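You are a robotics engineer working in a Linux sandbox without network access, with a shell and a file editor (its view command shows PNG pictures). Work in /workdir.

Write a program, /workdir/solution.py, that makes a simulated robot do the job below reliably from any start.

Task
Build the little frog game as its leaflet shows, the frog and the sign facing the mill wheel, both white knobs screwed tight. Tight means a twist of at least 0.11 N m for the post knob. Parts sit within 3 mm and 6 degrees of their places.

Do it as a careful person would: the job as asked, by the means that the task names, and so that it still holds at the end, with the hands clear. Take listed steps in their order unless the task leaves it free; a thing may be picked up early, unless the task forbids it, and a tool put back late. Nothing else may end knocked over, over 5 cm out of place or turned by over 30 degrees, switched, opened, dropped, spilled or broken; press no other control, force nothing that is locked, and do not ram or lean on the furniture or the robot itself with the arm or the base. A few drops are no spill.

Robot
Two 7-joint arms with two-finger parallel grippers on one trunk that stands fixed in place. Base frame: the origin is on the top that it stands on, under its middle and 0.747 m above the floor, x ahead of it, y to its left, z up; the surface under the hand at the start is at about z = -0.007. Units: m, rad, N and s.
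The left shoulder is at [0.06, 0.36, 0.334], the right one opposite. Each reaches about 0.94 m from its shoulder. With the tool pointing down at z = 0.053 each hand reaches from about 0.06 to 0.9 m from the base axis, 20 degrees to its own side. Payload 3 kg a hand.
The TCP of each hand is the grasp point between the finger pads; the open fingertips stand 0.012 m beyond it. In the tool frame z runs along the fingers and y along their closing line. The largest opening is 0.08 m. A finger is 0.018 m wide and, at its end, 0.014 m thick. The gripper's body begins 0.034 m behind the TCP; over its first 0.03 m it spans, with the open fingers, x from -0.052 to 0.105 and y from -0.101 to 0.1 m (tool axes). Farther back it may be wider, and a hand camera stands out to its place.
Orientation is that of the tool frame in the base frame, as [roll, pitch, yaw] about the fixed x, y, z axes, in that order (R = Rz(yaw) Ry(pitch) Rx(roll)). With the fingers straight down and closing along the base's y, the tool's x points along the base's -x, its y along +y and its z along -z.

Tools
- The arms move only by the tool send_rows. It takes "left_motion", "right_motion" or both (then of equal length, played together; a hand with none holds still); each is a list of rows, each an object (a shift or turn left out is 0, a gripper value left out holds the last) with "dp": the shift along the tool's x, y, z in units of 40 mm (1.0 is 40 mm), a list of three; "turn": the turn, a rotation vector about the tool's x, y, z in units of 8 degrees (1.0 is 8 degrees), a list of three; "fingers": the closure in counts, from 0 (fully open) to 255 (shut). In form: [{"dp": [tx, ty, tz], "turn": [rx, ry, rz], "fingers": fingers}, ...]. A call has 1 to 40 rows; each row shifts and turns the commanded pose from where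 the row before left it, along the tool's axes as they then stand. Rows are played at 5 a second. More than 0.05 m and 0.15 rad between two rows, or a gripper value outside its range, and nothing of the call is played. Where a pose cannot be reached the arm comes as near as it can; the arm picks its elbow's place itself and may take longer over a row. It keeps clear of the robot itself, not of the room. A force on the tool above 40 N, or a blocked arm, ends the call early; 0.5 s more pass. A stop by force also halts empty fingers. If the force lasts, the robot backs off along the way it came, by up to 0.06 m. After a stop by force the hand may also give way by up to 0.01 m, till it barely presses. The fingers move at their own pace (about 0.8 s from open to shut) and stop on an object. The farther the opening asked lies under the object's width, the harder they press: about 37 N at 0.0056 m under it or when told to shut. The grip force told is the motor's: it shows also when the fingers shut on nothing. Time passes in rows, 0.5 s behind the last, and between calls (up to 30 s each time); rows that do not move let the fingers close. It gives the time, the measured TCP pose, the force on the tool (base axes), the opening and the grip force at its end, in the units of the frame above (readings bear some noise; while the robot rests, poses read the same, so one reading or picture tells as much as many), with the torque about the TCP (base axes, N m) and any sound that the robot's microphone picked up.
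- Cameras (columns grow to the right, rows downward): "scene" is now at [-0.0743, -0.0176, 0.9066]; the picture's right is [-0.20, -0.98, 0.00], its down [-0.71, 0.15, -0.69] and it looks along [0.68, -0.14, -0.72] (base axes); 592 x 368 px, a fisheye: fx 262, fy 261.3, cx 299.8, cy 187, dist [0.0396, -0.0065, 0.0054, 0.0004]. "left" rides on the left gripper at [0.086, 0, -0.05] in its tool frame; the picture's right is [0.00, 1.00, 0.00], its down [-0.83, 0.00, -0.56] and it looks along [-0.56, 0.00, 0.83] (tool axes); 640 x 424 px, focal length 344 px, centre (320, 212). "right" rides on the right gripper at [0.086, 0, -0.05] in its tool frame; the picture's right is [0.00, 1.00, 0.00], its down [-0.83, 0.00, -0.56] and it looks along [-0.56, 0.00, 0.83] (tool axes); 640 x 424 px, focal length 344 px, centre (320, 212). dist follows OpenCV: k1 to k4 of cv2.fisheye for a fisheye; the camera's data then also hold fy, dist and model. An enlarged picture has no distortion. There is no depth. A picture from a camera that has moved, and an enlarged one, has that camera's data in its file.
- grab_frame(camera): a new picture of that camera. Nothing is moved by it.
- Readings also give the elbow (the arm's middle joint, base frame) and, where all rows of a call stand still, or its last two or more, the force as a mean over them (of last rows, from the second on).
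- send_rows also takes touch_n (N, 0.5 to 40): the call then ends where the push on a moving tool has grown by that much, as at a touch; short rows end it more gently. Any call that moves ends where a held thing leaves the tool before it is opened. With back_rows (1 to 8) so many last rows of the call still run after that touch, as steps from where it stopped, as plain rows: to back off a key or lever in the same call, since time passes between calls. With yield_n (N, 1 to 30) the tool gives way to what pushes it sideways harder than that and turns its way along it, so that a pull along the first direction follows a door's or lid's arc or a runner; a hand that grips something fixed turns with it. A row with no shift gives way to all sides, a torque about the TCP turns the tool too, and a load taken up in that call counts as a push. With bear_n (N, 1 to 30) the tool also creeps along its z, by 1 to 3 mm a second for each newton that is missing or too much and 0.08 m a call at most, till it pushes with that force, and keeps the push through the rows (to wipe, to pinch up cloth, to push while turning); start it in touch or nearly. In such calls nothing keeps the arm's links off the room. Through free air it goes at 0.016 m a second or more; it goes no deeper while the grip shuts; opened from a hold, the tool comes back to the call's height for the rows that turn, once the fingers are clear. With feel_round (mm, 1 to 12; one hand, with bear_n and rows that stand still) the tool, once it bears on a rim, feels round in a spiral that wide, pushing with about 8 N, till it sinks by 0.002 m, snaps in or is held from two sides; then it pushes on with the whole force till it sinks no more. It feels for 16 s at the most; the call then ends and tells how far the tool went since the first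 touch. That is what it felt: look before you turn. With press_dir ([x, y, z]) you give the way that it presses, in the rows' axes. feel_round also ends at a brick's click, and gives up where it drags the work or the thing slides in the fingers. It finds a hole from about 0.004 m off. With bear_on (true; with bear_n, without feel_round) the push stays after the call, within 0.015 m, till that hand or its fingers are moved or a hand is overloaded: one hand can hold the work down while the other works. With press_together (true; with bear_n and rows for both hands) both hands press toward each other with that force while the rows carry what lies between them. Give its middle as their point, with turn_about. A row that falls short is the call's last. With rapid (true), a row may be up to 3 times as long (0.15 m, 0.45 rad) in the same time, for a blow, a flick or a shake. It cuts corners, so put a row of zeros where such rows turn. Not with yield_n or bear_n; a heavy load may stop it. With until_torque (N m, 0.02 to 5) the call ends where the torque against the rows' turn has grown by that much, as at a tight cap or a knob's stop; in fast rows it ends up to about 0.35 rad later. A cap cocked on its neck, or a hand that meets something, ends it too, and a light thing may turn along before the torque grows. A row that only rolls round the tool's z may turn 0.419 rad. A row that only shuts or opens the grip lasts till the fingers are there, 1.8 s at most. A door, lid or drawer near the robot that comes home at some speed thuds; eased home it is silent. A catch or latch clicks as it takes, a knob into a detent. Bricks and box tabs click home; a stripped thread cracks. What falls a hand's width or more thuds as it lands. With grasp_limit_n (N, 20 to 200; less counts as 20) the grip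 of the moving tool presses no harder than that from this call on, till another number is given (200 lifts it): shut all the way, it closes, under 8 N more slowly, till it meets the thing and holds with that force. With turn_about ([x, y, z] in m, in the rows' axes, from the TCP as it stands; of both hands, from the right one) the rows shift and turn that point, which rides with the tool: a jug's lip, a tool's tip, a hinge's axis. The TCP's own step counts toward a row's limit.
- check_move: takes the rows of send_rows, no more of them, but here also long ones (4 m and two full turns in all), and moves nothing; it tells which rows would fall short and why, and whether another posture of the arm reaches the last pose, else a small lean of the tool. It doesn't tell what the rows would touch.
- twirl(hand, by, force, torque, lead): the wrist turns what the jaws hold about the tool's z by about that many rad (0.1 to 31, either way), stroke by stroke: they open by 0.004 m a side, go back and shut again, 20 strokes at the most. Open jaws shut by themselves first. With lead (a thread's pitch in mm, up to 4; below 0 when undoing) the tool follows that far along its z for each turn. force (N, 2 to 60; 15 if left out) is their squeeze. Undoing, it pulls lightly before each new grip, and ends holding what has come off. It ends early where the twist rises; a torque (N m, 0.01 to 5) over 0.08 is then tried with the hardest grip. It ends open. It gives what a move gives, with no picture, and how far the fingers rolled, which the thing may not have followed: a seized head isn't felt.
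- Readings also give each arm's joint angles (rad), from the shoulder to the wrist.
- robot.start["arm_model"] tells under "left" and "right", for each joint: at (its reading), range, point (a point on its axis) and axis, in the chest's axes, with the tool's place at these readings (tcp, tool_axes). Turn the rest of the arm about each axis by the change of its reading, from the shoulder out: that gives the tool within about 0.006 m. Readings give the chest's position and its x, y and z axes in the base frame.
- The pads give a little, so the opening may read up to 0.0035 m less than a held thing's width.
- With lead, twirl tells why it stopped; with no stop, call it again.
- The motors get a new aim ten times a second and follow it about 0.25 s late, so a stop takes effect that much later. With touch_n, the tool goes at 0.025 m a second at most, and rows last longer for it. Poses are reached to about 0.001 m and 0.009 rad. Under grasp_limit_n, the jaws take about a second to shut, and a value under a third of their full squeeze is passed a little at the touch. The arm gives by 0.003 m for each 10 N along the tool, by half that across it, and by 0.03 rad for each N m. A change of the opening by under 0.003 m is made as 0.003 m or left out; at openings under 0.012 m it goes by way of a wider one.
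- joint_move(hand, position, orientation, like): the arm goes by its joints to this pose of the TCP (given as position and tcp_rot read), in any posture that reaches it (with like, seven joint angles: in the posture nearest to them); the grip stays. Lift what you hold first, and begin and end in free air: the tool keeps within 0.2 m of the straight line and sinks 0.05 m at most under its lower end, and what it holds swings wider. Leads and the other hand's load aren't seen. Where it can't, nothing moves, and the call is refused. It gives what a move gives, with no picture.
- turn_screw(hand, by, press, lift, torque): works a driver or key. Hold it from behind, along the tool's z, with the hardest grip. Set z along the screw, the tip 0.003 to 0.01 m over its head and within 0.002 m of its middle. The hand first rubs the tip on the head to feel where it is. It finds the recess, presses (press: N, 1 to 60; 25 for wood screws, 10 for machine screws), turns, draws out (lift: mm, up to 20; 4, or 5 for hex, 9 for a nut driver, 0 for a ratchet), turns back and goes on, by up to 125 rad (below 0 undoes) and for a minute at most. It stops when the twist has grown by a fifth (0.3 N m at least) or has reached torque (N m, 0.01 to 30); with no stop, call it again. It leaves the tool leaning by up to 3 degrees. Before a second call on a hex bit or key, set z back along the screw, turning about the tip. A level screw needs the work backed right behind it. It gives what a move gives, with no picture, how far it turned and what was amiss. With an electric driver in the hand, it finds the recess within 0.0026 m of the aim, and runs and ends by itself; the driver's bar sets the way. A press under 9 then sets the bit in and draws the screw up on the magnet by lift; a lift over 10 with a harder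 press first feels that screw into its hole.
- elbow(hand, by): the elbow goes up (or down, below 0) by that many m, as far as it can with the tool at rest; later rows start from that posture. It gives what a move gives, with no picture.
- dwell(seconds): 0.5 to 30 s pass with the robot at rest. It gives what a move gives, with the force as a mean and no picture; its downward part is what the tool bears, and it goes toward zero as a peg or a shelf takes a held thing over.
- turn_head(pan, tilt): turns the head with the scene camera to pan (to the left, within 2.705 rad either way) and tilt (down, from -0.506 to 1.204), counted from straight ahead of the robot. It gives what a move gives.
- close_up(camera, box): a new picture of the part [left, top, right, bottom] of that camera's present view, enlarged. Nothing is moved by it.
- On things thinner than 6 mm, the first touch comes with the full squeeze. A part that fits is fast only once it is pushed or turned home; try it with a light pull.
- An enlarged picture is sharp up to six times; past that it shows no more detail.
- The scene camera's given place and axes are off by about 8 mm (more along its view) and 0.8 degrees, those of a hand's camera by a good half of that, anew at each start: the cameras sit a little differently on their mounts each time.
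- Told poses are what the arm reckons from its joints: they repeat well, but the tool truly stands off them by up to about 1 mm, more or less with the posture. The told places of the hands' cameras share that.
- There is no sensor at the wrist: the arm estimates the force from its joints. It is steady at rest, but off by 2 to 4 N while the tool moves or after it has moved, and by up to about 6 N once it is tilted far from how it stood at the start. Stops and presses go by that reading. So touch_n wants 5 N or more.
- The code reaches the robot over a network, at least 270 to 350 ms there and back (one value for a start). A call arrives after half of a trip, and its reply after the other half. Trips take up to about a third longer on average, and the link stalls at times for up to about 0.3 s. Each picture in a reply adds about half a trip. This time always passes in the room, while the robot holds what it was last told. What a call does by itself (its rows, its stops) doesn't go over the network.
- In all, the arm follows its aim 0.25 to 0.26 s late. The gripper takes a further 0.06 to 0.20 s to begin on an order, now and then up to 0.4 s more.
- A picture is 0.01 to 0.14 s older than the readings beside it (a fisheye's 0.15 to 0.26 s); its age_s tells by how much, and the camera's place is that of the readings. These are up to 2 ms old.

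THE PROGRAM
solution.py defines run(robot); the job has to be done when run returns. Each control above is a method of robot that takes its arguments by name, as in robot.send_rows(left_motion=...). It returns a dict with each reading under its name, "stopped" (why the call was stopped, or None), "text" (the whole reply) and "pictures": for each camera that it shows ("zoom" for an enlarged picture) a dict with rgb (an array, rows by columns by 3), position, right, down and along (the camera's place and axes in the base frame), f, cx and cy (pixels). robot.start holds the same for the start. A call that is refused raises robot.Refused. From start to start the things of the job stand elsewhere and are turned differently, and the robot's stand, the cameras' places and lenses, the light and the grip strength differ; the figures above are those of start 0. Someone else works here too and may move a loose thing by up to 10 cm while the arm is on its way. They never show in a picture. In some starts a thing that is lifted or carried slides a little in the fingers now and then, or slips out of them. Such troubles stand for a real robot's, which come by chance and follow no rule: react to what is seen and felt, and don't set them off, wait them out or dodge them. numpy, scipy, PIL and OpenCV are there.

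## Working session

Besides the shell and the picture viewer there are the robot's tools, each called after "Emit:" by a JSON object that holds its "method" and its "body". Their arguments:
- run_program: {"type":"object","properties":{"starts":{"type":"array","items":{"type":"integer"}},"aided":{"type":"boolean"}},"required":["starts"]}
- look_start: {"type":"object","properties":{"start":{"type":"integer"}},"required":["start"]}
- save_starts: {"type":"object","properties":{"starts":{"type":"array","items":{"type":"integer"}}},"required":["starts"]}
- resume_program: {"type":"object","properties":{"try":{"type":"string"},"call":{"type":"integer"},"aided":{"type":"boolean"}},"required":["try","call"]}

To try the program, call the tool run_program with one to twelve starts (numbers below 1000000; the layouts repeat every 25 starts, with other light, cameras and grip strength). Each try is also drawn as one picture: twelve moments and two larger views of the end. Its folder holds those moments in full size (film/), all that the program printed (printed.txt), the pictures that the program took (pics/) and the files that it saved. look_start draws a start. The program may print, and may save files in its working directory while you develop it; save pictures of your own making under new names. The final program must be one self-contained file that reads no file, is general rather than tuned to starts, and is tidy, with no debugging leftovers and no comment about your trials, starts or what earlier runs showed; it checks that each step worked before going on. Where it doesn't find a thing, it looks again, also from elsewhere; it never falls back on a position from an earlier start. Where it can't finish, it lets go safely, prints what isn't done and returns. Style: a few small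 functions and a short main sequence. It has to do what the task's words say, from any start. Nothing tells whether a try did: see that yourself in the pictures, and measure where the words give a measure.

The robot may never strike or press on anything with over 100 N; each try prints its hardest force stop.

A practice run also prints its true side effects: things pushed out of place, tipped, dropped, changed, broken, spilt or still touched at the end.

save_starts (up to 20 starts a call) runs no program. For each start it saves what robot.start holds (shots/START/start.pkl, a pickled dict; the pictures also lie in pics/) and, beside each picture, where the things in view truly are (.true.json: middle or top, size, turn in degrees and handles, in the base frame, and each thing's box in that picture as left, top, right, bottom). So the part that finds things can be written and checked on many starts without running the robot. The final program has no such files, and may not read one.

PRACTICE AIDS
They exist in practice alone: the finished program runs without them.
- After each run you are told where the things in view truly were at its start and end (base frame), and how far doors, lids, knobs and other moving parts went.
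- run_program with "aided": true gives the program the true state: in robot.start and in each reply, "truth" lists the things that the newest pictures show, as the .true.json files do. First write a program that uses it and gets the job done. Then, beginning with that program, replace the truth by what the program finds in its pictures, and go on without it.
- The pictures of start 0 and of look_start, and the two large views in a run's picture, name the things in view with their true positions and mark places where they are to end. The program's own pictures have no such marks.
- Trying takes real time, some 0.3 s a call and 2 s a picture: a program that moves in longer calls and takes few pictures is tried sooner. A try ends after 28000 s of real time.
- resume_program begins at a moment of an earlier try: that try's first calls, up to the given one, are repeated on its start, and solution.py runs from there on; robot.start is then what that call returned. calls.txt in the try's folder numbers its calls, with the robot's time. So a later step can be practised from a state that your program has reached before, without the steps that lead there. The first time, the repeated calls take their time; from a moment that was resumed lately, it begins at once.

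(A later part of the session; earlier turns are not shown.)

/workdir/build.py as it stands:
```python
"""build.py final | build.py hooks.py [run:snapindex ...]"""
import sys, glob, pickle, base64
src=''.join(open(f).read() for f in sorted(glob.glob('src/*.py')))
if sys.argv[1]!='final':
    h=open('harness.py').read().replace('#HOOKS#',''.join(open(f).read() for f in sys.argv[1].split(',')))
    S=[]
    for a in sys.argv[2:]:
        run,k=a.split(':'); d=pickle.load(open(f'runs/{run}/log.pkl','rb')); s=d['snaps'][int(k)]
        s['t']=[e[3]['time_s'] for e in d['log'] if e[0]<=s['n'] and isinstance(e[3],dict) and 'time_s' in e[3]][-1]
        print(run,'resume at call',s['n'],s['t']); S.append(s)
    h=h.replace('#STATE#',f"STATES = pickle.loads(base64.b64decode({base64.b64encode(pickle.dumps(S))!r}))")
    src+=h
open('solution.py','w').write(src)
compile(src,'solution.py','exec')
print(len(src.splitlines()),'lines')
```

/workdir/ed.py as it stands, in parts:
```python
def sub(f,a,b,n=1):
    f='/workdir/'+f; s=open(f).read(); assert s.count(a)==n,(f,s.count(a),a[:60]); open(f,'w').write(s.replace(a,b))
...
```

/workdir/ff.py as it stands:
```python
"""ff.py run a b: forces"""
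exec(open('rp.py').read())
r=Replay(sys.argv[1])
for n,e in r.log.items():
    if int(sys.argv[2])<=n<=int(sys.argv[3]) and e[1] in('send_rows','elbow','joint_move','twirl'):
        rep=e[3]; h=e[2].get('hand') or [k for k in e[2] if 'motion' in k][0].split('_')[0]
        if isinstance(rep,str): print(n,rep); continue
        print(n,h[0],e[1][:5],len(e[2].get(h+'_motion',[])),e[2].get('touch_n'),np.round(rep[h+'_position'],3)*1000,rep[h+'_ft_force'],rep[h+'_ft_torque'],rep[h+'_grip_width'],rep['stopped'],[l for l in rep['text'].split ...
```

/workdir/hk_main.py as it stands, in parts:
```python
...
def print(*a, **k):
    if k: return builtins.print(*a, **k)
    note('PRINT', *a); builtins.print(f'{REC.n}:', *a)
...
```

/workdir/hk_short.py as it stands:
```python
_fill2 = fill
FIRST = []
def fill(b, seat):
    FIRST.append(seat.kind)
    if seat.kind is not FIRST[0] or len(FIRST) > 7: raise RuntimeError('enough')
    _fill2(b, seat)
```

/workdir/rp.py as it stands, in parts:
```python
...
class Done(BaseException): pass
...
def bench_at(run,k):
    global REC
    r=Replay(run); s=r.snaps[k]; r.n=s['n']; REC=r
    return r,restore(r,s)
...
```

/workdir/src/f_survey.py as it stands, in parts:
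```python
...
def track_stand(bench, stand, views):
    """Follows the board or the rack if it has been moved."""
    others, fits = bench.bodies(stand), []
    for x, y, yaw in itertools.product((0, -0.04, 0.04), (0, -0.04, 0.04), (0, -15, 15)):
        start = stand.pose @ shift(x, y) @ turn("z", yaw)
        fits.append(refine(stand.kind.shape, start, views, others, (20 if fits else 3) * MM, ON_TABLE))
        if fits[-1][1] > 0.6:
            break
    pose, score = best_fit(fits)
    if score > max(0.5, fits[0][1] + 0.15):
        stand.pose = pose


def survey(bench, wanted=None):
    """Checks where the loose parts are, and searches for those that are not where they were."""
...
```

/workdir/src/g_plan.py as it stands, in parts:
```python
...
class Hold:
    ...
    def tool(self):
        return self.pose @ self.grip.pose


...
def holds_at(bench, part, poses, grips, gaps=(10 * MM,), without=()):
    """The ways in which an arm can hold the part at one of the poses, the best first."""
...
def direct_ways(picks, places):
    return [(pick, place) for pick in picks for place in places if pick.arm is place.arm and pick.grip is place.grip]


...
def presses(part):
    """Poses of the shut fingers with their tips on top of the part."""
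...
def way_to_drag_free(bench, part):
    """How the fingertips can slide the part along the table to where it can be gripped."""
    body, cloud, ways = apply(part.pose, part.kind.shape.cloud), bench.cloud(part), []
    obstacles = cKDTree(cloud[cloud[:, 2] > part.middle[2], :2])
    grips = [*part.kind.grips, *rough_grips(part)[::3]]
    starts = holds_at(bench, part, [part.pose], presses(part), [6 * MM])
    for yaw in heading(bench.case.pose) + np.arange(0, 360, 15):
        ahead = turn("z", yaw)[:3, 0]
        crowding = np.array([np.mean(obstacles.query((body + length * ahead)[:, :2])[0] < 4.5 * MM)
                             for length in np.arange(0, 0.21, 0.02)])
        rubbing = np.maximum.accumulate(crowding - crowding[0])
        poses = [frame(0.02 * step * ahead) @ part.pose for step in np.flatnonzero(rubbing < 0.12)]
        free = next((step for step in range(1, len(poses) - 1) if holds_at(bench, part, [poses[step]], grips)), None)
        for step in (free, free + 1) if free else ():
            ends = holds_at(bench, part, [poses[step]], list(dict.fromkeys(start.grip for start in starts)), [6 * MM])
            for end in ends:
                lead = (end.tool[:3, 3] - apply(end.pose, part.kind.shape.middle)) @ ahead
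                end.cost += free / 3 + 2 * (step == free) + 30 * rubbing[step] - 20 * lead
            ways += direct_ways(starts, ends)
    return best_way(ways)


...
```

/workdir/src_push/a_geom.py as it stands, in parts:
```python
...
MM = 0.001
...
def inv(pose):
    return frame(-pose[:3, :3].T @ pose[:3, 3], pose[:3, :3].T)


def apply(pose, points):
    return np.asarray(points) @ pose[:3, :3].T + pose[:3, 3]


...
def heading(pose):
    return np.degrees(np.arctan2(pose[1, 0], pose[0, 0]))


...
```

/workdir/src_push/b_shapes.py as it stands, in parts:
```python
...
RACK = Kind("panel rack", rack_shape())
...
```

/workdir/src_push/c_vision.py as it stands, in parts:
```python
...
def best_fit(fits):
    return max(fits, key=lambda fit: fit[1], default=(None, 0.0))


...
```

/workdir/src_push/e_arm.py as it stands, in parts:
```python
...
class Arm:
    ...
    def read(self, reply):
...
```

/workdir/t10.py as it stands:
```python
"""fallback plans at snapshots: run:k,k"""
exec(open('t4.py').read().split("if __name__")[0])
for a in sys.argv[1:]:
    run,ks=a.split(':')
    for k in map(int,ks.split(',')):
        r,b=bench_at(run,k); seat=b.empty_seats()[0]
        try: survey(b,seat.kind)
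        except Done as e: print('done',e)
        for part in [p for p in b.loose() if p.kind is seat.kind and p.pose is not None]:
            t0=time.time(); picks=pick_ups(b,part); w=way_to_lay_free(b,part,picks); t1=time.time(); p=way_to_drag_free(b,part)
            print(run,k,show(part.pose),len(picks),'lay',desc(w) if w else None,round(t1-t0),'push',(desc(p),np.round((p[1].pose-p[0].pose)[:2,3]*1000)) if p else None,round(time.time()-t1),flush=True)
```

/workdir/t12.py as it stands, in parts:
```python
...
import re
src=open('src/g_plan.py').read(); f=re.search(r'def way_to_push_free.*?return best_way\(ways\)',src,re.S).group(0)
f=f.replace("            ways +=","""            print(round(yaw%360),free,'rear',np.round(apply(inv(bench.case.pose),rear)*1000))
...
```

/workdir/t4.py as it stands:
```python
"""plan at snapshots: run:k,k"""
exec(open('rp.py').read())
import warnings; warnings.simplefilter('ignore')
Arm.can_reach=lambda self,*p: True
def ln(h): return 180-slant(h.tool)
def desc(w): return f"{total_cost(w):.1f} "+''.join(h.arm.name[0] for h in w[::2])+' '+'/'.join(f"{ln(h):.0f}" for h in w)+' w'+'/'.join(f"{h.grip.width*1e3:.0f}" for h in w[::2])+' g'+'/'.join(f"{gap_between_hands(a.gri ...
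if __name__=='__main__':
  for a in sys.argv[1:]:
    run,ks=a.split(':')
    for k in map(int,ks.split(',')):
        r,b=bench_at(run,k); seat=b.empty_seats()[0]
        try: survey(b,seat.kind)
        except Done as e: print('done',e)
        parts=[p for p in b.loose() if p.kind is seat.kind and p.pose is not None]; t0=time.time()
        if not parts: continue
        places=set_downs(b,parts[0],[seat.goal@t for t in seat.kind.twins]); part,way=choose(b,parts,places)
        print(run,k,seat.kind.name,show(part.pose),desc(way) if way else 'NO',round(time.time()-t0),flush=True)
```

```bash
cd /workdir && cat rp.py; cat > t13.py <<'EOF'
exec(open('t4.py').read().split("if __name__")[0])
_r=refine; _ts=track_stand
def track_stand(b,s,v):
    global refine
    L=[]
    def refine(*a,**k):
        r=_r(*a,**k); L.append(r); return r
    p0=s.pose; t0=time.time(); _ts(b,s,v); refine=_r
    print('  ',s.kind.name[:5],len(L),round(L[0][1],2),round(best_fit(L)[1],2),np.round((inv(p0)@best_fit(L)[0])[:2,3]*1000),round(heading(inv(p0)@best_fit(L)[0])),'MOVED'*(s.pose is not p0),round(time.time()-t0,1),end='')
    if s.kind is RACK: raise Done('x')
for a in sys.argv[1:]:
    run,ks=a.split(':')
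    for k in map(int,ks.split(',')):
        print(run,k,end='')
        try:
            r,b=bench_at(run,k); survey(b)
        except (Done,IndexError) as e: pass
        print()
EOF
OMP_NUM_THREADS=1 timeout 560 python t13.py 016_start27:0,10 016_start26:8 017_start12:0,7 017_start13:0,7 017_start14:0,7 017_start15:0,7 017_start16:0,7 017_start17:0,7 017_start18:0,7 017_start19:0,7 017_start20:0,7 017_start21:0,7,9
```

```text
"""offline helpers: exec(open('rp.py').read())"""
import sys, glob, os, json
exec(''.join(open(f).read() for f in sorted(glob.glob('/workdir/src/*.py'))))
exec(open('/workdir/harness.py').read())
NOTES=sys.stdout
def sheet(ims,cols,name='v/a.png',s=1,crop=0):
    if crop: ims=[i[:,max(0,(i.shape[1]-crop)//2):(i.shape[1]+crop)//2] for i in ims]
    h=max(i.shape[0] for i in ims); w=max(i.shape[1] for i in ims);o=[]
    for i in ims:
        c=np.zeros((h,w,3),np.uint8); c[:i.shape[0],:i.shape[1]]=i;o.append(c)
    while len(o)%cols: o.append(np.zeros((h,w,3),np.uint8))
    g=np.vstack([np.hstack(o[i:i+cols]) for i in range(0,len(o),cols)])
    cv2.imwrite(name,g if s==1 else cv2.resize(g,None,fx=s,fy=s,interpolation=cv2.INTER_AREA))
class Done(BaseException): pass
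class Replay:
    class Refused(Exception): pass
    def __init__(self,run,n=None):
        self.dir=f'/workdir/runs/{run}'; d=pickle.load(open(self.dir+'/log.pkl','rb'))
        self.log={e[0]:e for e in d['log']}; self.snaps=d['snaps']; self.n0=min(self.log)
        self.n=self.n0 if n is None else n; self.t=0
        self.files=sorted(glob.glob(self.dir+'/pics/*.png'),key=lambda f:int(os.path.basename(f).split('_')[0]))
        self.files=[f for f in self.files if not os.path.basename(f).startswith('000')]
        withpics=[k for k,e in self.log.items() if k>self.n0 and isinstance(e[3],dict) and e[3].get('pictures')]
        self.file=dict(zip(withpics[::-1],self.files[::-1]))
        self.start=self.reply(self.n0) if self.n0==0 else {}
    def reply(self,n):
        r=dict(self.log[n][3])
        r['pictures']={k:{**p,'rgb':cv2.imread(self.file[n] if n else f'{self.dir}/pics/000_{k}.png')[:,:,::-1].copy()} for k,p in r.get('pictures',{}).items()}
        return r
    def view(self,n,mounts,doubt=1.2e-3):
        p=self.reply(n)['pictures']['zoom']; return View(p,told_pose(p)@mounts[self.log[n][2]['camera']],doubt)
    def __getattr__(self,name):
        def call(**kw):
            self.n+=1
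            if self.n not in self.log or self.log[self.n][1]!=name: raise Done(f'{self.n} {name}')
            return self.reply(self.n)
        return call
def bench_at(run,k):
    global REC
    r=Replay(run); s=r.snaps[k]; r.n=s['n']; REC=r
    return r,restore(r,s)
def truth(s): return json.load(open(f'/workdir/shots/{s}/pics/000_scene.true.json'))['things']
016_start27 0   figur 27 0.0 0.0 [0. 0.] 0  0.0   panel 27 0.0 0.21 [49. 42.] 15  0.1
016_start27 10   figur 27 0.0 0.0 [0. 0.] 0  0.0   panel 27 0.0 0.12 [ 4. 40.] 13  0.1
016_start26 8   figur 27 0.0 0.11 [-44.  41.] 15  0.1   panel 27 0.0 0.0 [0. 0.] 0  0.0
017_start12 0   figur 27 0.0 0.0 [0. 0.] 0  0.0   panel 27 0.0 0.0 [0. 0.] 0  0.0
017_start12 7   figur 27 0.0 0.0 [0. 0.] 0  0.0   panel 27 0.0 0.0 [0. 0.] 0  0.0
017_start13 0   figur 27 0.0 0.0 [0. 0.] 0  0.0   panel 27 0.0 0.0 [0. 0.] 0  0.0
017_start13 7   figur 27 0.0 0.0 [0. 0.] 0  0.0   panel 27 0.0 0.0 [0. 0.] 0  0.1
017_start14 0   figur 27 0.0 0.0 [0. 0.] 0  0.0   panel 27 0.0 0.0 [0. 0.] 0  0.0
017_start14 7   figur 27 0.0 0.0 [0. 0.] 0  0.0   panel 27 0.0 0.0 [0. 0.] 0  0.0
017_start15 0   figur 27 0.0 0.0 [0. 0.] 0  0.0   panel 27 0.0 0.42 [37. 25.] -12  0.2
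017_start15 7   figur 27 0.0 0.0 [0. 0.] 0  0.0   panel 27 0.0 0.39 [61. 42.] 11  0.2
017_start16 0   figur 27 0.0 0.0 [0. 0.] 0  0.0   panel 27 0.0 0.37 [42. 35.] -4  0.1
017_start16 7   figur 27 0.0 0.0 [0. 0.] 0  0.0   panel 27 0.0 0.18 [49. 42.] 11  0.1
017_start17 0   figur 27 0.0 0.0 [0. 0.] 0  0.0   panel 25 0.0 0.71 [42. 10.] 3 MOVED 0.2
017_start17 7   figur 27 0.0 0.0 [0. 0.] 0  0.0   panel 21 0.0 0.74 [40.  7.] 4 MOVED 0.2
017_start18 0   figur 27 0.0 0.0 [0. 0.] 0  0.1   panel 27 0.0 0.0 [0. 0.] 0  0.0
017_start18 7   figur 27 0.0 0.0 [0. 0.] 0  0.1   panel 27 0.0 0.0 [0. 0.] 0  0.0
017_start19 0   figur 27 0.0 0.0 [0. 0.] 0  0.1   panel 27 0.0 0.0 [0. 0.] 0  0.0
017_start19 7   figur 27 0.0 0.0 [0. 0.] 0  0.1   panel 27 0.0 0.0 [0. 0.] 0  0.0
017_start20 0   figur 27 0.0 0.0 [0. 0.] 0  0.0   panel 27 0.0 0.0 [0. 0.] 0  0.0
017_start20 7   figur 27 0.0 0.0 [0. 0.] 0  0.0   panel 27 0.0 0.0 [0. 0.] 0  0.0
017_start21 0   figur 27 0.0 0.0 [0. 0.] 0  0.0   panel 27 0.0 0.39 [50. 42.] -2  0.2
017_start21 7   figur 27 0.0 0.0 [0. 0.] 0  0.0   panel 27 0.0 0.54 [49.  6.] 10 MOVED 0.2
017_start21 9   figur 1 0.71 0.71 [-1. -1.] 0  0.0
```

```bash
cd /workdir && sed -i 's/    if s.kind is RACK: raise Done/    if s.kind is BOARD: raise Done/; s/r,b=bench_at(run,k); survey(b)/r,b=bench_at(run,k); b.props.reverse(); survey(b)/' t13.py && OMP_NUM_THREADS=1 timeout 560 python t13.py 016_start27:0,10 016_start26:8 019_start26:1 017_start12:0,7 017_start13:0,7 017_start14:0,7 017_start15:0,7 017_start16:0,7 017_start17:0,7 017_start18:0,7 017_start19:0,7 017_start20:0,7 017_start21:0,7
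```

```text
016_start27 0   panel 2 0.55 0.71 [0. 2.] 0 MOVED 0.1   figur 1 0.7 0.7 [-0.  0.] 0  0.0
016_start27 10   panel 27 0.52 0.52 [ 0. -0.] 0  1.2   figur 3 0.11 0.74 [-12.  11.] -1 MOVED 0.1
016_start26 8   panel 1 0.61 0.61 [ 1. -1.] 0  0.0   figur 1 0.74 0.74 [-2. -3.] 0  0.0
019_start26 1   panel 27 0.14 0.47 [ 11. -57.] -15  1.2   figur 1 0.75 0.75 [-2. -3.] 0  0.0
017_start12 0   panel 1 0.69 0.69 [ 0. -0.] 0  0.0   figur 1 0.78 0.78 [ 0. -0.] 0  0.0
017_start12 7   panel 27 0.53 0.53 [0. 2.] 0  1.2   figur 1 0.84 0.84 [1. 1.] 0  0.0
017_start13 0   panel 1 0.64 0.64 [-0.  0.] 0  0.0   figur 1 0.65 0.65 [-1. -0.] 0  0.0
017_start13 7   panel 1 0.65 0.65 [-2. -2.] 0  0.0   figur 1 0.7 0.7 [ 1. -0.] 0  0.0
017_start14 0   panel 1 0.69 0.69 [-0.  0.] 0  0.0   figur 1 0.68 0.68 [-0.  0.] 0  0.0
017_start14 7   panel 1 0.72 0.72 [-0.  1.] 0  0.0   figur 1 0.71 0.71 [-1. -1.] 0  0.0
017_start15 0   panel 2 0.55 0.72 [-1.  2.] 0 MOVED 0.1   figur 1 0.79 0.79 [ 0. -0.] 0  0.0
017_start15 7   panel 1 0.62 0.62 [0. 0.] 0  0.0   figur 1 0.8 0.8 [-2.  1.] 0  0.0
017_start16 0   panel 1 0.7 0.7 [0. 0.] 0  0.0   figur 1 0.81 0.81 [0. 0.] 0  0.0
017_start16 7   panel 1 0.68 0.68 [-0.  0.] 0  0.0   figur 1 0.84 0.84 [-8. -1.] 0  0.0
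017_start17 0   panel 1 0.65 0.65 [0. 0.] 0  0.0   figur 1 0.79 0.79 [ 0. -0.] 0  0.0
017_start17 7   panel 27 0.54 0.54 [0. 0.] 0  1.3   figur 1 0.88 0.88 [-6. -0.] 0  0.0
017_start18 0   panel 1 0.7 0.7 [ 0. -0.] 0  0.0   figur 1 0.66 0.66 [-0.  0.] 0  0.0
017_start18 7   panel 1 0.68 0.68 [ 1. -0.] 0  0.0   figur 1 0.69 0.69 [-2. -1.] 0  0.0
017_start19 0   panel 1 0.64 0.64 [0. 0.] 0  0.0   figur 1 0.72 0.72 [-0.  0.] 0  0.0
017_start19 7   panel 1 0.62 0.62 [0. 0.] 0  0.0   figur 1 0.67 0.67 [-1. -1.] 0  0.0
017_start20 0   panel 1 0.64 0.64 [0. 0.] 0  0.0   figur 1 0.68 0.68 [-0.  0.] 0  0.0
017_start20 7   panel 1 0.64 0.64 [ 0. -0.] 0  0.0   figur 2 0.43 0.71 [14. -1.] 0 MOVED 0.1
017_start21 0   panel 1 0.68 0.68 [ 0. -0.] 0  0.0   figur 1 0.73 0.73 [ 0. -0.] 0  0.0
017_start21 7   panel 1 0.7 0.7 [-0.  0.] 0  0.0   figur 1 0.71 0.71 [-1. -1.] 0  0.0
```

```bash
cd /workdir && cat > e1.py <<'EOF'
from ed import *
sub('src/f_survey.py','''    if score > max(0.5, fits[0][1] + 0.15):
        stand.pose = pose
''','''    stand.pose = pose if score > 0.45 else stand.pose
''')
EOF
python e1.py; (OMP_NUM_THREADS=1 timeout 560 python t10.py 016_start27:10 016_start29:6 016_start26:8 > /tmp/o1 2>&1 & OMP_NUM_THREADS=1 timeout 560 python t10.py 016_start30:10 016_start35:11 017_start15:10 > /tmp/o2 2>&1; wait); cat /tmp/o1 /tmp/o2 | cut -c1-330; python build.py final; awk 'length>120{print FILENAME": "FNR}' src/*.py; python - <<'EOF'
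import ast,re
s=open('/workdir/solution.py').read(); t=ast.parse(s)
names=[n.name for n in ast.walk(t) if isinstance(n,(ast.FunctionDef,ast.ClassDef))]+[x.id for n in t.body if isinstance(n,ast.Assign) for x in ast.walk(n.targets[0]) if isinstance(x,ast.Name)]
print([n for n in names if len(re.findall(r'\b'+n+r'\b',s))<2])
for f in ast.walk(t):
    if isinstance(f,ast.FunctionDef):
        st={x.id for x in ast.walk(f) if isinstance(x,ast.Name) and isinstance(x.ctx,ast.Store)}|{a.arg for a in f.args.args}; ld={x.id for x in ast.walk(f) if isinstance(x,ast.Name) and isinstance(x.ctx,ast.Load)}
        if st-ld-{'_'}: print(f.name,st-ld)
EOF
```

```text
done 483 close_up
done 318 close_up
done 382 close_up
done 521 close_up
done 611 close_up
016_start35 11 [347.7 127.3  -3.8] [ 33.7  -0.1 178.3] 0 lay None 20 push ('3.4 r 0/0 w0 g s0.0/0.2', array([-77.,  23.])) 47
done 477 close_up
1862 lines
['run', '__post_init__']
```

```bash
cd /workdir && sed -i 's/r,b=bench_at(run,k); seat/r,b=bench_at(run,k); b.props.reverse(); seat/' t10.py; (OMP_NUM_THREADS=1 timeout 560 python t10.py 016_start27:10 016_start26:8 > /tmp/o1 2>&1 & OMP_NUM_THREADS=1 timeout 560 python t10.py 016_start30:10 017_start15:10 > /tmp/o2 2>&1; wait); cat /tmp/o1 /tmp/o2 | cut -c1-330; python build.py hk_main.py,hk_short.py 016_start27:10 016_start29:6 016_start35:11 016_start26:8 017_start15:9 017_start15:10
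```

```text
016_start27 10 [309. 223.  13.] [-89.2  -0.1 174.9] 0 lay None 14 push ('12.0 r 0/0 w0 g s0.1/3.6', array([-140.,    2.])) 34
016_start26 8 [318.4 125.7   7.4] [  59.6    1.4 -175.8] 0 lay None 13 push ('5.7 r 20/20 w0 g s0.1/0.0', array([-140.,   -9.])) 34
done 521 close_up
done 477 close_up
016_start27 resume at call 473 863.6
016_start29 resume at call 310 604.9
016_start35 resume at call 601 891.1
016_start26 resume at call 374 669.8
017_start15 resume at call 414 737.8
017_start15 resume at call 469 792.7
2041 lines
```

Emit:
{"method": "resume_program", "body": {"try": "016_start27", "call": 473}}

```text
start 27: the program ran to its end; ended at 1181 s after 134 calls; force stops 0; side effects: none; picture: runs/020_start27/film.png
truly, at the start (base frame, m): frog game case middle [0.316, 0.041, 0.084], turned -90.0 degrees; sign panel middle [0.394, 0.314, 0.062], turned -90.0 degrees; side panel middle [0.274, 0.313, 0.027], turned -90.0 degrees; side panel middle [0.367, 0.291, 0.027], turned 88.0 degrees; brass frog middle [0.381, -0.174, 0.034], turned -88.0 degrees; brass bridge middle [0.25, -0.218, 0.028], turned 142.0 degrees; brass bridge middle [0.26, -0.324, 0.023], turned 95.0 degrees; mill wheel middle [0.32, -0.231, 0.029], turned -88.0 degrees; brass sun middle [0.392, -0.284, 0.04], turned -88.0 degrees; post knob middle [0.318, -0.153, 0.023], turned -88.0 degrees; post knob middle [0.213, -0.277, 0.019], turned -92.0 degrees; pump piston leaflet middle [0.595, -0.243, 0.131], turned -93.0 degrees; figure board middle [0.325, -0.231, 0.017], turned -88.0 degrees; frog game leaflet middle [0.595, 0.277, 0.131], turned -94.0 degrees
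truly, at the end (base frame, m): frog game case middle [0.267, 0.05, 0.084], turned -78.0 degrees; sign panel middle [0.431, 0.464, 0.062], turned -91.0 degrees; side panel middle [0.292, -0.065, 0.078], turned -168.0 degrees; side panel middle [0.393, -0.41, 0.003], turned 27.0 degrees; brass frog middle [0.3, 0.057, 0.085], turned -78.0 degrees; brass bridge middle [0.228, -0.029, 0.079], turned 102.0 degrees; brass bridge middle [0.197, 0.107, 0.079], turned -78.0 degrees; mill wheel middle [0.214, 0.039, 0.08], turned -78.0 degrees; brass sun middle [0.4, -0.273, 0.04], turned -89.0 degrees; post knob middle [0.335, -0.144, 0.023], turned -87.0 degrees; post knob middle [0.223, -0.275, 0.014], turned -85.0 degrees
577: Trouble: the side panel slipped from the fingers.
601: The bridge is no longer in its seat.
607: CRASH
```

Emit:
{"method": "resume_program", "body": {"try": "016_start35", "call": 601}}

```text
start 35: the program ran to its end; ended at 1037 s after 69 calls; force stops 0; side effects: none; picture: runs/021_start35/film.png
truly, at the start (base frame, m): frog game case middle [0.341, -0.012, 0.08], turned -92.0 degrees; sign panel middle [0.418, 0.256, 0.058], turned -92.0 degrees; side panel middle [0.298, 0.259, 0.023], turned -92.0 degrees; side panel middle [0.358, 0.258, 0.023], turned -92.0 degrees; brass frog middle [0.453, -0.234, 0.03], turned -31.0 degrees; brass bridge middle [0.278, -0.204, 0.024], turned -169.0 degrees; brass bridge middle [0.242, -0.354, 0.02], turned 150.0 degrees; mill wheel middle [0.339, -0.299, 0.026], turned -98.0 degrees; brass sun middle [0.401, -0.364, 0.036], turned -98.0 degrees; post knob middle [0.339, -0.233, 0.019], turned -79.0 degrees; post knob middle [0.328, -0.376, 0.019], turned -98.0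 degrees; frog game leaflet middle [0.606, 0.281, 0.127], turned -92.0 degrees; pump piston leaflet middle [0.647, -0.29, 0.127], turned -92.0 degrees; panel rack middle [0.358, 0.258, 0.006], turned -92.0 degrees; figure board middle [0.345, -0.3, 0.013], turned -98.0 degrees
truly, at the end (base frame, m): frog game case middle [0.341, -0.012, 0.08], turned -92.0 degrees; sign panel middle [0.429, 0.354, 0.058], turned -92.0 degrees; side panel middle [0.337, -0.13, 0.074], turned -2.0 degrees; side panel middle [0.344, 0.106, 0.074], turned 178.0 degrees; brass frog middle [0.373, -0.013, 0.081], turned -92.0 degrees; brass bridge middle [0.284, -0.081, 0.075], turned -92.0 degrees; brass bridge middle [0.288, 0.059, 0.075], turned -91.0 degrees; mill wheel middle [0.285, -0.01, 0.077], turned -92.0 degrees; brass sun middle [0.401, -0.364, 0.036], turned -98.0 degrees; post knob middle [0.34, -0.233, 0.019], turned -79.0 degrees; post knob middle [0.329, -0.377, 0.019], turned -98.0 degrees
670: CRASH
```

Emit:
{"method": "resume_program", "body": {"try": "017_start15", "call": 469}}

```text
start 15: the program ran to its end; ended at 984 s after 90 calls; force stops 0; side effects: none; picture: runs/022_start15/film.png
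truly, at the start (base frame, m): frog game case middle [0.305, 0.05, 0.085], turned 178.0 degrees; sign panel middle [0.436, 0.32, 0.063], turned -86.0 degrees; side panel middle [0.316, 0.312, 0.028], turned -86.0 degrees; side panel middle [0.376, 0.316, 0.028], turned -86.0 degrees; brass frog middle [0.423, -0.166, 0.035], turned -107.0 degrees; brass bridge middle [0.268, -0.156, 0.029], turned -89.0 degrees; brass bridge middle [0.252, -0.266, 0.029], turned 108.0 degrees; mill wheel middle [0.334, -0.209, 0.031], turned -89.0 degrees; brass sun middle [0.405, -0.263, 0.041], turned -89.0 degrees; post knob middle [0.31, -0.112, 0.024], turned 132.0 degrees; post knob middle [0.457, -0.256, 0.02], turned 35.0 degrees; frog game leaflet middle [0.609, 0.328, 0.132], turned -84.0 degrees; pump piston leaflet middle [0.651, -0.224, 0.132], turned -90.0 degrees; panel rack middle [0.376, 0.316, 0.011], turned -86.0 degrees; figure board middle [0.339, -0.209, 0.018], turned -89.0 degrees
truly, at the end (base frame, m): frog game case middle [0.305, 0.05, 0.085], turned 178.0 degrees; sign panel middle [0.301, -0.058, 0.114], turned 178.0 degrees; side panel middle [0.187, 0.055, 0.079], turned -92.0 degrees; side panel middle [0.423, 0.047, 0.079], turned -92.0 degrees; brass frog middle [0.304, 0.018, 0.086], turned 178.0 degrees; brass bridge middle [0.237, 0.108, 0.08], turned -2.0 degrees; brass bridge middle [0.377, 0.103, 0.08], turned 178.0 degrees; mill wheel middle [0.307, 0.106, 0.082], turned -2.0 degrees; brass sun middle [0.302, -0.058, 0.19], turned 178.0 degrees; post knob middle [0.403, -0.428, 0.015], turned 100.0 degrees; post knob middle [0.457, -0.256, 0.02], turned 35.0 degrees
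559: CRASH
```

```bash
cd /workdir; grep -v "search\|sits" runs/020_start27/notes.txt | cut -c1-190 | head -44; python ff.py 020_start27 490 500 | cut -c1-150; echo; grep -v "search\|sits" runs/021_start35/notes.txt | cut -c1-160 | head -14
```

```text
[ 473    0s c   1] SNAP 0 side panel
[ 485    0s c  63] DRAG right [336.  200.8  30.1] [180.    0.  -80.1] [196.1 202.3  30.1] [180.    0.  -80.1]
[ 490  932s c  63]    look [309.4 222.4  11.9] [-89.7  -0.1 174.9] ch [-0.4  1.   0.5] [-0.5  0.   0.1] 0.94
[ 492  934s c  63]    look [309.3 222.5  12. ] [-90.2   0.1 174.8] ch [ 0.1 -0.2 -0.1] [-0.5  0.1  0.2] 0.92
[ 494  940s c  63]    stop: send_rows stopped in row 4 (right hand): the force on the tool changed by as much as was asked; the commanded pose now lies on the row's line, as far along as the
[ 499  960s c  63] SNAP 1 side panel
[ 510  960s c 128] DRAG right [231.1 202.   27.4] [180.   0. -75.] [286.1 285.5  27.4] [180.   0. -75.]
[ 515 1014s c 128]    look [173.3 221.6   7.6] [-78.3   3.2 179.8] ch [-0.7 -0.2  0.1] [11.1  0.2  0.4] 0.9
[ 517 1017s c 128]    look [173.4 222.1   7.5] [-79.5   3.1 179.9] ch [-0.1 -0.1 -0.5] [-1.2 -0.1 -0. ] 0.89
[ 519 1022s c 128]    stop: send_rows stopped in row 4 (right hand): the force on the tool changed by as much as was asked; the commanded pose now lies on the row's line, as far along as the
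[ 524 1042s c 128] SNAP 2 side panel
[ 538 1042s c 146] TAKE side panel right cost 4.3 grip [  3.7 -11.2  18.9] [ 95.3 -14.  156.5] lean 20 open 61
[ 543 1077s c 146]    look [220.7 299.9   5.8] [-88.8   1.9 170.6] ch [-1.   1.6 -0.3] [ 1.1 -0.3 -0.9] 0.95
[ 545 1079s c 146]    look [221.  300.1   6.3] [-89.1   2.2 170.6] ch [-0.2 -0.5 -0.2] [-0.3  0.   0.3] 0.97
[ 548 1088s c 146]    held 0.0393
[ 548 1088s c 146] LAY
[ 551 1101s c 146]    stop: send_rows stopped in row 23 (right hand): the force on the tool changed by as much as was asked; the commanded pose now lies on the row's line, as far along as th
[ 556 1112s c 146] SNAP 3 side panel
[ 567 1112s c 153] TAKE side panel right cost 2.8 grip [-30. -11.  20.] [ 90.   0. 180.] lean 1 open 51
[ 571 1130s c 153]    look [ 411.6 -425.7    2.7] [-89.2  -0.1  30.2] ch [0.5 0.  0.5] [ 0.2 -0.1 -0.1] 0.97
[ 573 1132s c 153]    look [ 411.5 -426.     2.7] [-89.4   0.   30.2] ch [-0.2  0.  -0.2] [-0.2  0.   0.1] 0.9
[ 576 1141s c 153]    held 0.039
[ 577 1143s c 154]    stop: send_rows stopped in row 3 (right hand): the held thing left the tool; the commanded pose is now the measured one
[ 577 1143s c 154] PRINT Trouble: the side panel slipped from the fingers.
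[ 595 1160s c 155]    watch left [377.9 320.4 301.1] [179.8  27.8  49.7]
[ 598 1167s c 155]    watch right [337.9  29.6 308.4] [-179.9   15.3  -30.1]
[ 601 1167s c 155] PRINT The bridge is no longer in its seat.
[ 607 1179s c 156] Traceback (most recent call last):
  File "solution.py", line 2038, in run
    dev_run(REC)
    ~~~~~~~^^^^^
  File "solution.py", line 2022, in dev_run
    real_run(robot)
    ~~~~~~~~^^^^^^^
  File "solution.py", line 1856, in run
    smooth = attempt(fill, bench, seat)
  File "solution.py", line 934, in attempt
    step(bench, *arguments)
    ~~~~^^^^^^^^^^^^^^^^^^^
  File "solution.py", line 2027, in fill
    if seat.kind is not FIRST[0] or len(FIRST) > 7: raise RuntimeError('enough')
                                                    ^^^^^^^^^^^^^^^^^^^^^^^^^^^^
RuntimeError: enough

491 r send_ 5 None [337. 200.  74.] [-0.7, -1.3, 0.1] [-0.06, -0.29, 0.16] 0.0 None []
493 r send_ 12 8 [336. 200.  32.] [0.4, -1.2, 0.9] [0.08, -0.09, 0.21] 0.0 None []
494 r send_ 7 5 [336. 200.  29.] [0.3, -1.4, 1.2] [0.08, -0.17, 0.2] 0.0 stopped in row 4 (right hand): the force on the tool changed by as much as wa
495 r send_ 35 14 [201. 200.  28.] [9.6, -1.9, 4.6] [-0.31, 0.36, 0.77] 0.0 None []
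496 r send_ 4 None [198. 200.  86.] [-0.5, -0.8, -0.5] [0.02, -0.2, -0.11] 0.0 None []
497 r send_ 32 None [ 371. -602.  440.] [0.2, 0.1, -0.4] [-0.04, -0.25, 0.09] 0.0 None []
498 r elbow 0 None [ 371. -601.  440.] [0.4, -0.4, -0.7] [0.14, -0.26, 0.1] 0.0 None []
499 r send_ 1 None [ 371. -601.  440.] [0.3, -0.4, -0.8] [0.14, -0.26, 0.11] 0.08 None []

[ 601    0s c   1] SNAP 0 side panel
[ 614    0s c  20] TAKE side panel right cost 2.8 grip [-30. -11.  20.] [-90.   0.   0.] lean 0 open 56
[ 619  934s c  20]    look [362.3 213.7   8.6] [-90.6  -0.1  -7.4] ch [0.1 1.1 0.4] [-0.2  0.3  0.2] 0.95
[ 621  937s c  20]    look [362.  213.8   8.1] [-90.1  -0.2  -7.4] ch [-0.3  0.6  0.1] [ 0.5 -0.  -0.2] 0.96
[ 624  946s c  20]    held 0.0389
[ 626  952s c  20] TAKE side panel left cost 2.0 grip [15.8  0.  32.9] [180. -15. 180.] lean 45 open 22
[ 631  959s c  21]    look [451.2 -14.4 203.5] [-44.8 -10.1 -14.5] ch [0.7 0.8 0.1] [0.9 0.4 0.1] 0.94
[ 633  962s c  21]    look [451.7 -14.2 203.2] [-44.1 -10.1 -14.5] ch [ 0.4  0.5 -0. ] [0.7 0.  0. ] 0.96
[ 639  977s c  21]    held 0.01
[ 639  977s c  21] GOAL [344.3 105.9  54.1] [ 0.  -0.  -1.7]
[ 643  987s c  21]    watch right [ 344.6 -101.4  301.9] [-179.9   27.8  -90.1]
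[ 646  987s c  21]    meas [-9.8 -0.1 61.8] [ 0.1 -0.  -0.1] ch [ 0.2  0.  -0.7] [-0.  -0.1 -0.1] 0.98 1 
[ 650  991s c  21]    meas [ 0.2 -0.3 44.8] [ 0.1  0.  -0.1] ch [-0.2 -0.1 -0.2] [ 0.  0. -0.] 0.98 1 
[ 652  995s c  21]    lower 37.5 True at [-0.1  0.  37.9] [ 0.1  0.  -0.2] F [1.6, 0.4, 1.3]
```

View /workdir/runs/020_start27/film.png

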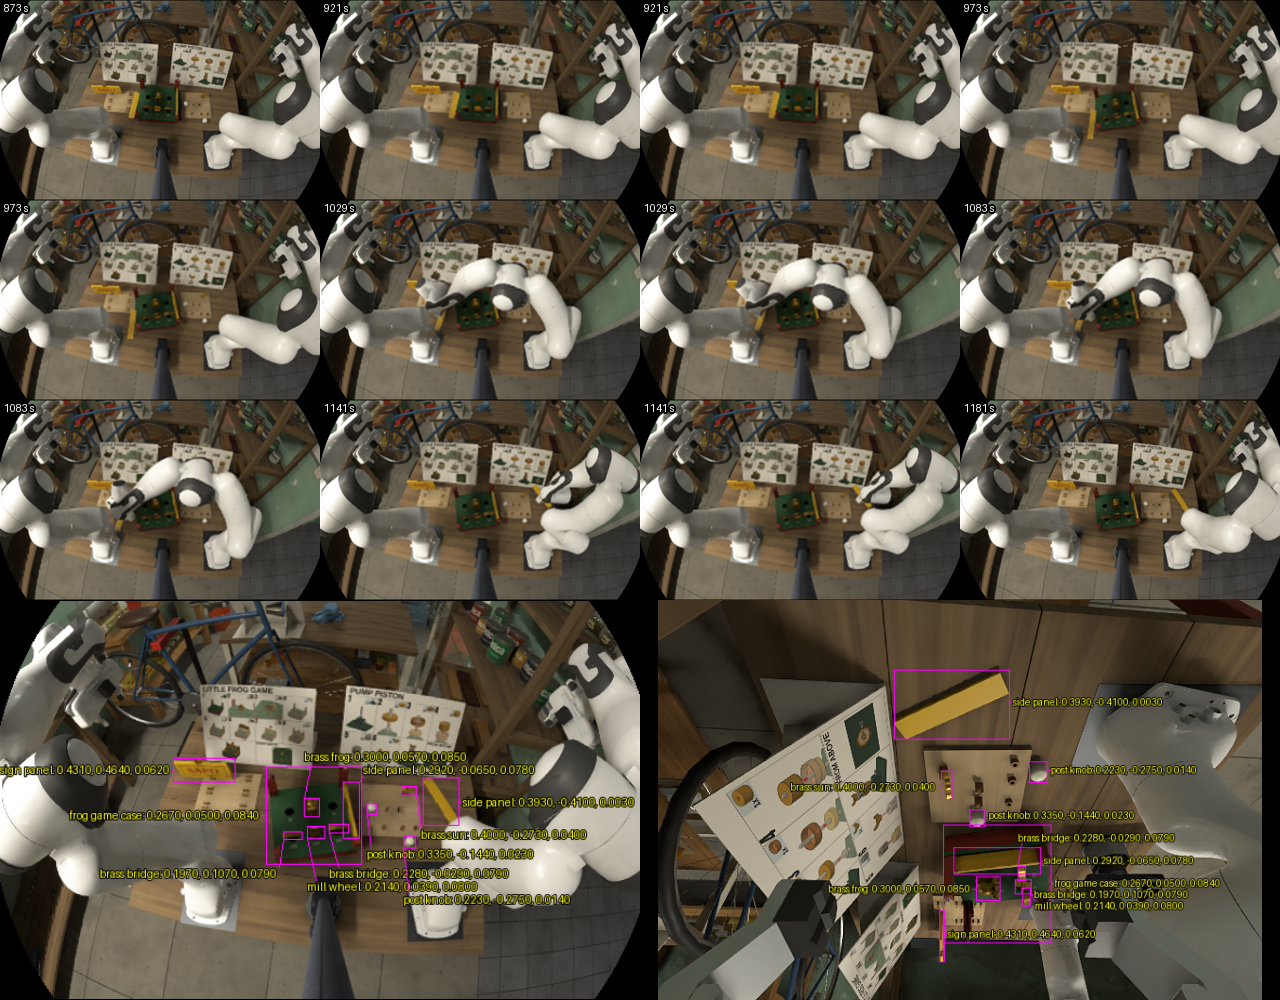

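```bash
cd /workdir && grep "sits" runs/020_start27/notes.txt | cut -c1-150; cat > e1.py <<'EOF'
from ed import *
sub('src/g_plan.py','''        free = next((step for step in range(1, len(poses) - 1) if holds_at(bench, part, [poses[step]], grips)), None)
        for step in (free, free + 1) if free else ():
            ends = holds_at(bench, part, [poses[step]], list(dict.fromkeys(start.grip for start in starts)), [6 * MM])
            for end in ends:
                lead = (end.tool[:3, 3] - apply(end.pose, part.kind.shape.middle)) @ ahead
                end.cost += free / 3 + 2 * (step == free) + 30 * rubbing[step] - 20 * lead
            ways += direct_ways(starts, ends)
''','''        ends, spare = starts, 0
        for step, pose in enumerate(poses[1:], 1):
            ends = holds_at(bench, part, [pose], list(dict.fromkeys(end.grip for end in ends)), [8 * MM])
            if ends and spare < 2 and holds_at(bench, part, [pose], grips):
                spare += 1
                for end in ends:
                    lead = (end.tool[:3, 3] - apply(pose, part.kind.shape.middle)) @ ahead
                    end.cost += step / 3 - 2 * spare + 30 * rubbing[step] - 20 * lead
                ways += direct_ways(starts, ends)
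''')
sub('src/g_plan.py',"presses(part), [6 * MM])","presses(part), [8 * MM])")
EOF
python e1.py;  (OMP_NUM_THREADS=1 timeout 560 python t10.py 016_start27:10  > /tmp/o1 2>&1 & OMP_NUM_THREADS=1 timeout 560 python t10.py 016_start26:8 > /tmp/o2 2>&1; wait); cat /tmp/o1 /tmp/o2 | cut -c1-330; ls runs/020_start27/*.jpg | tr '\n' ' '
```

```text
[ 583 1148s c 154]    sits frog [0.5 0.9 0.1] [ 1.  -0.3  0.8] 0.76 2 
[ 586 1148s c 154]    sits mill wheel [0.2 0.5 0.2] [-15.   -0.6  -0. ] 0.9 3 
[ 589 1148s c 155]    sits bridge [0.  0.7 0.5] [ 0.3 -0.2 -0.1] 0.95 1 
[ 592 1148s c 155]    sits bridge [0.1 0.1 0.6] [ 5.9 -0.   0. ] 0.89 1 
[ 601 1167s c 155]    sits bridge [-0.   0.3  0.6] [5.9 0.1 0.1] 0.96 1 
[ 607 1179s c 156]    sits side panel [0.3 0.2 0.4] [-0.6  0.   0.1] 0.98 1 
016_start27 10 [309. 223.  13.] [-89.2  -0.1 174.9] 0 lay None 14 push ('8.8 r 0/0 w0 g s1.5/2.5', array([-96.,  27.])) 57
016_start26 8 [318.4 125.7   7.4] [  59.6    1.4 -175.8] 0 lay None 13 push ('1.5 r 0/0 w0 g s0.0/0.2', array([-78.,  16.])) 86
runs/020_start27/d0490_l.jpg runs/020_start27/d0492_l.jpg runs/020_start27/d0515_l.jpg runs/020_start27/d0517_l.jpg runs/020_start27/d0543_l.jpg runs/020_start27/d0545_l.jpg runs/020_start27/d0571_l.jpg runs/020_start27/d0573_l.jpg runs/020_start27/d0583_s.jpg runs/020_start27/d0586_s.jpg runs/020_start27/d0589_s.jpg runs/020_start27/d0592_s.jpg runs/020_start27/d0601_s.jpg runs/020_start27/d0607_s.jpg 
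```

```bash
cd /workdir && cp -r src src_023 && python build.py hk_main.py
```

```text
2037 lines
```

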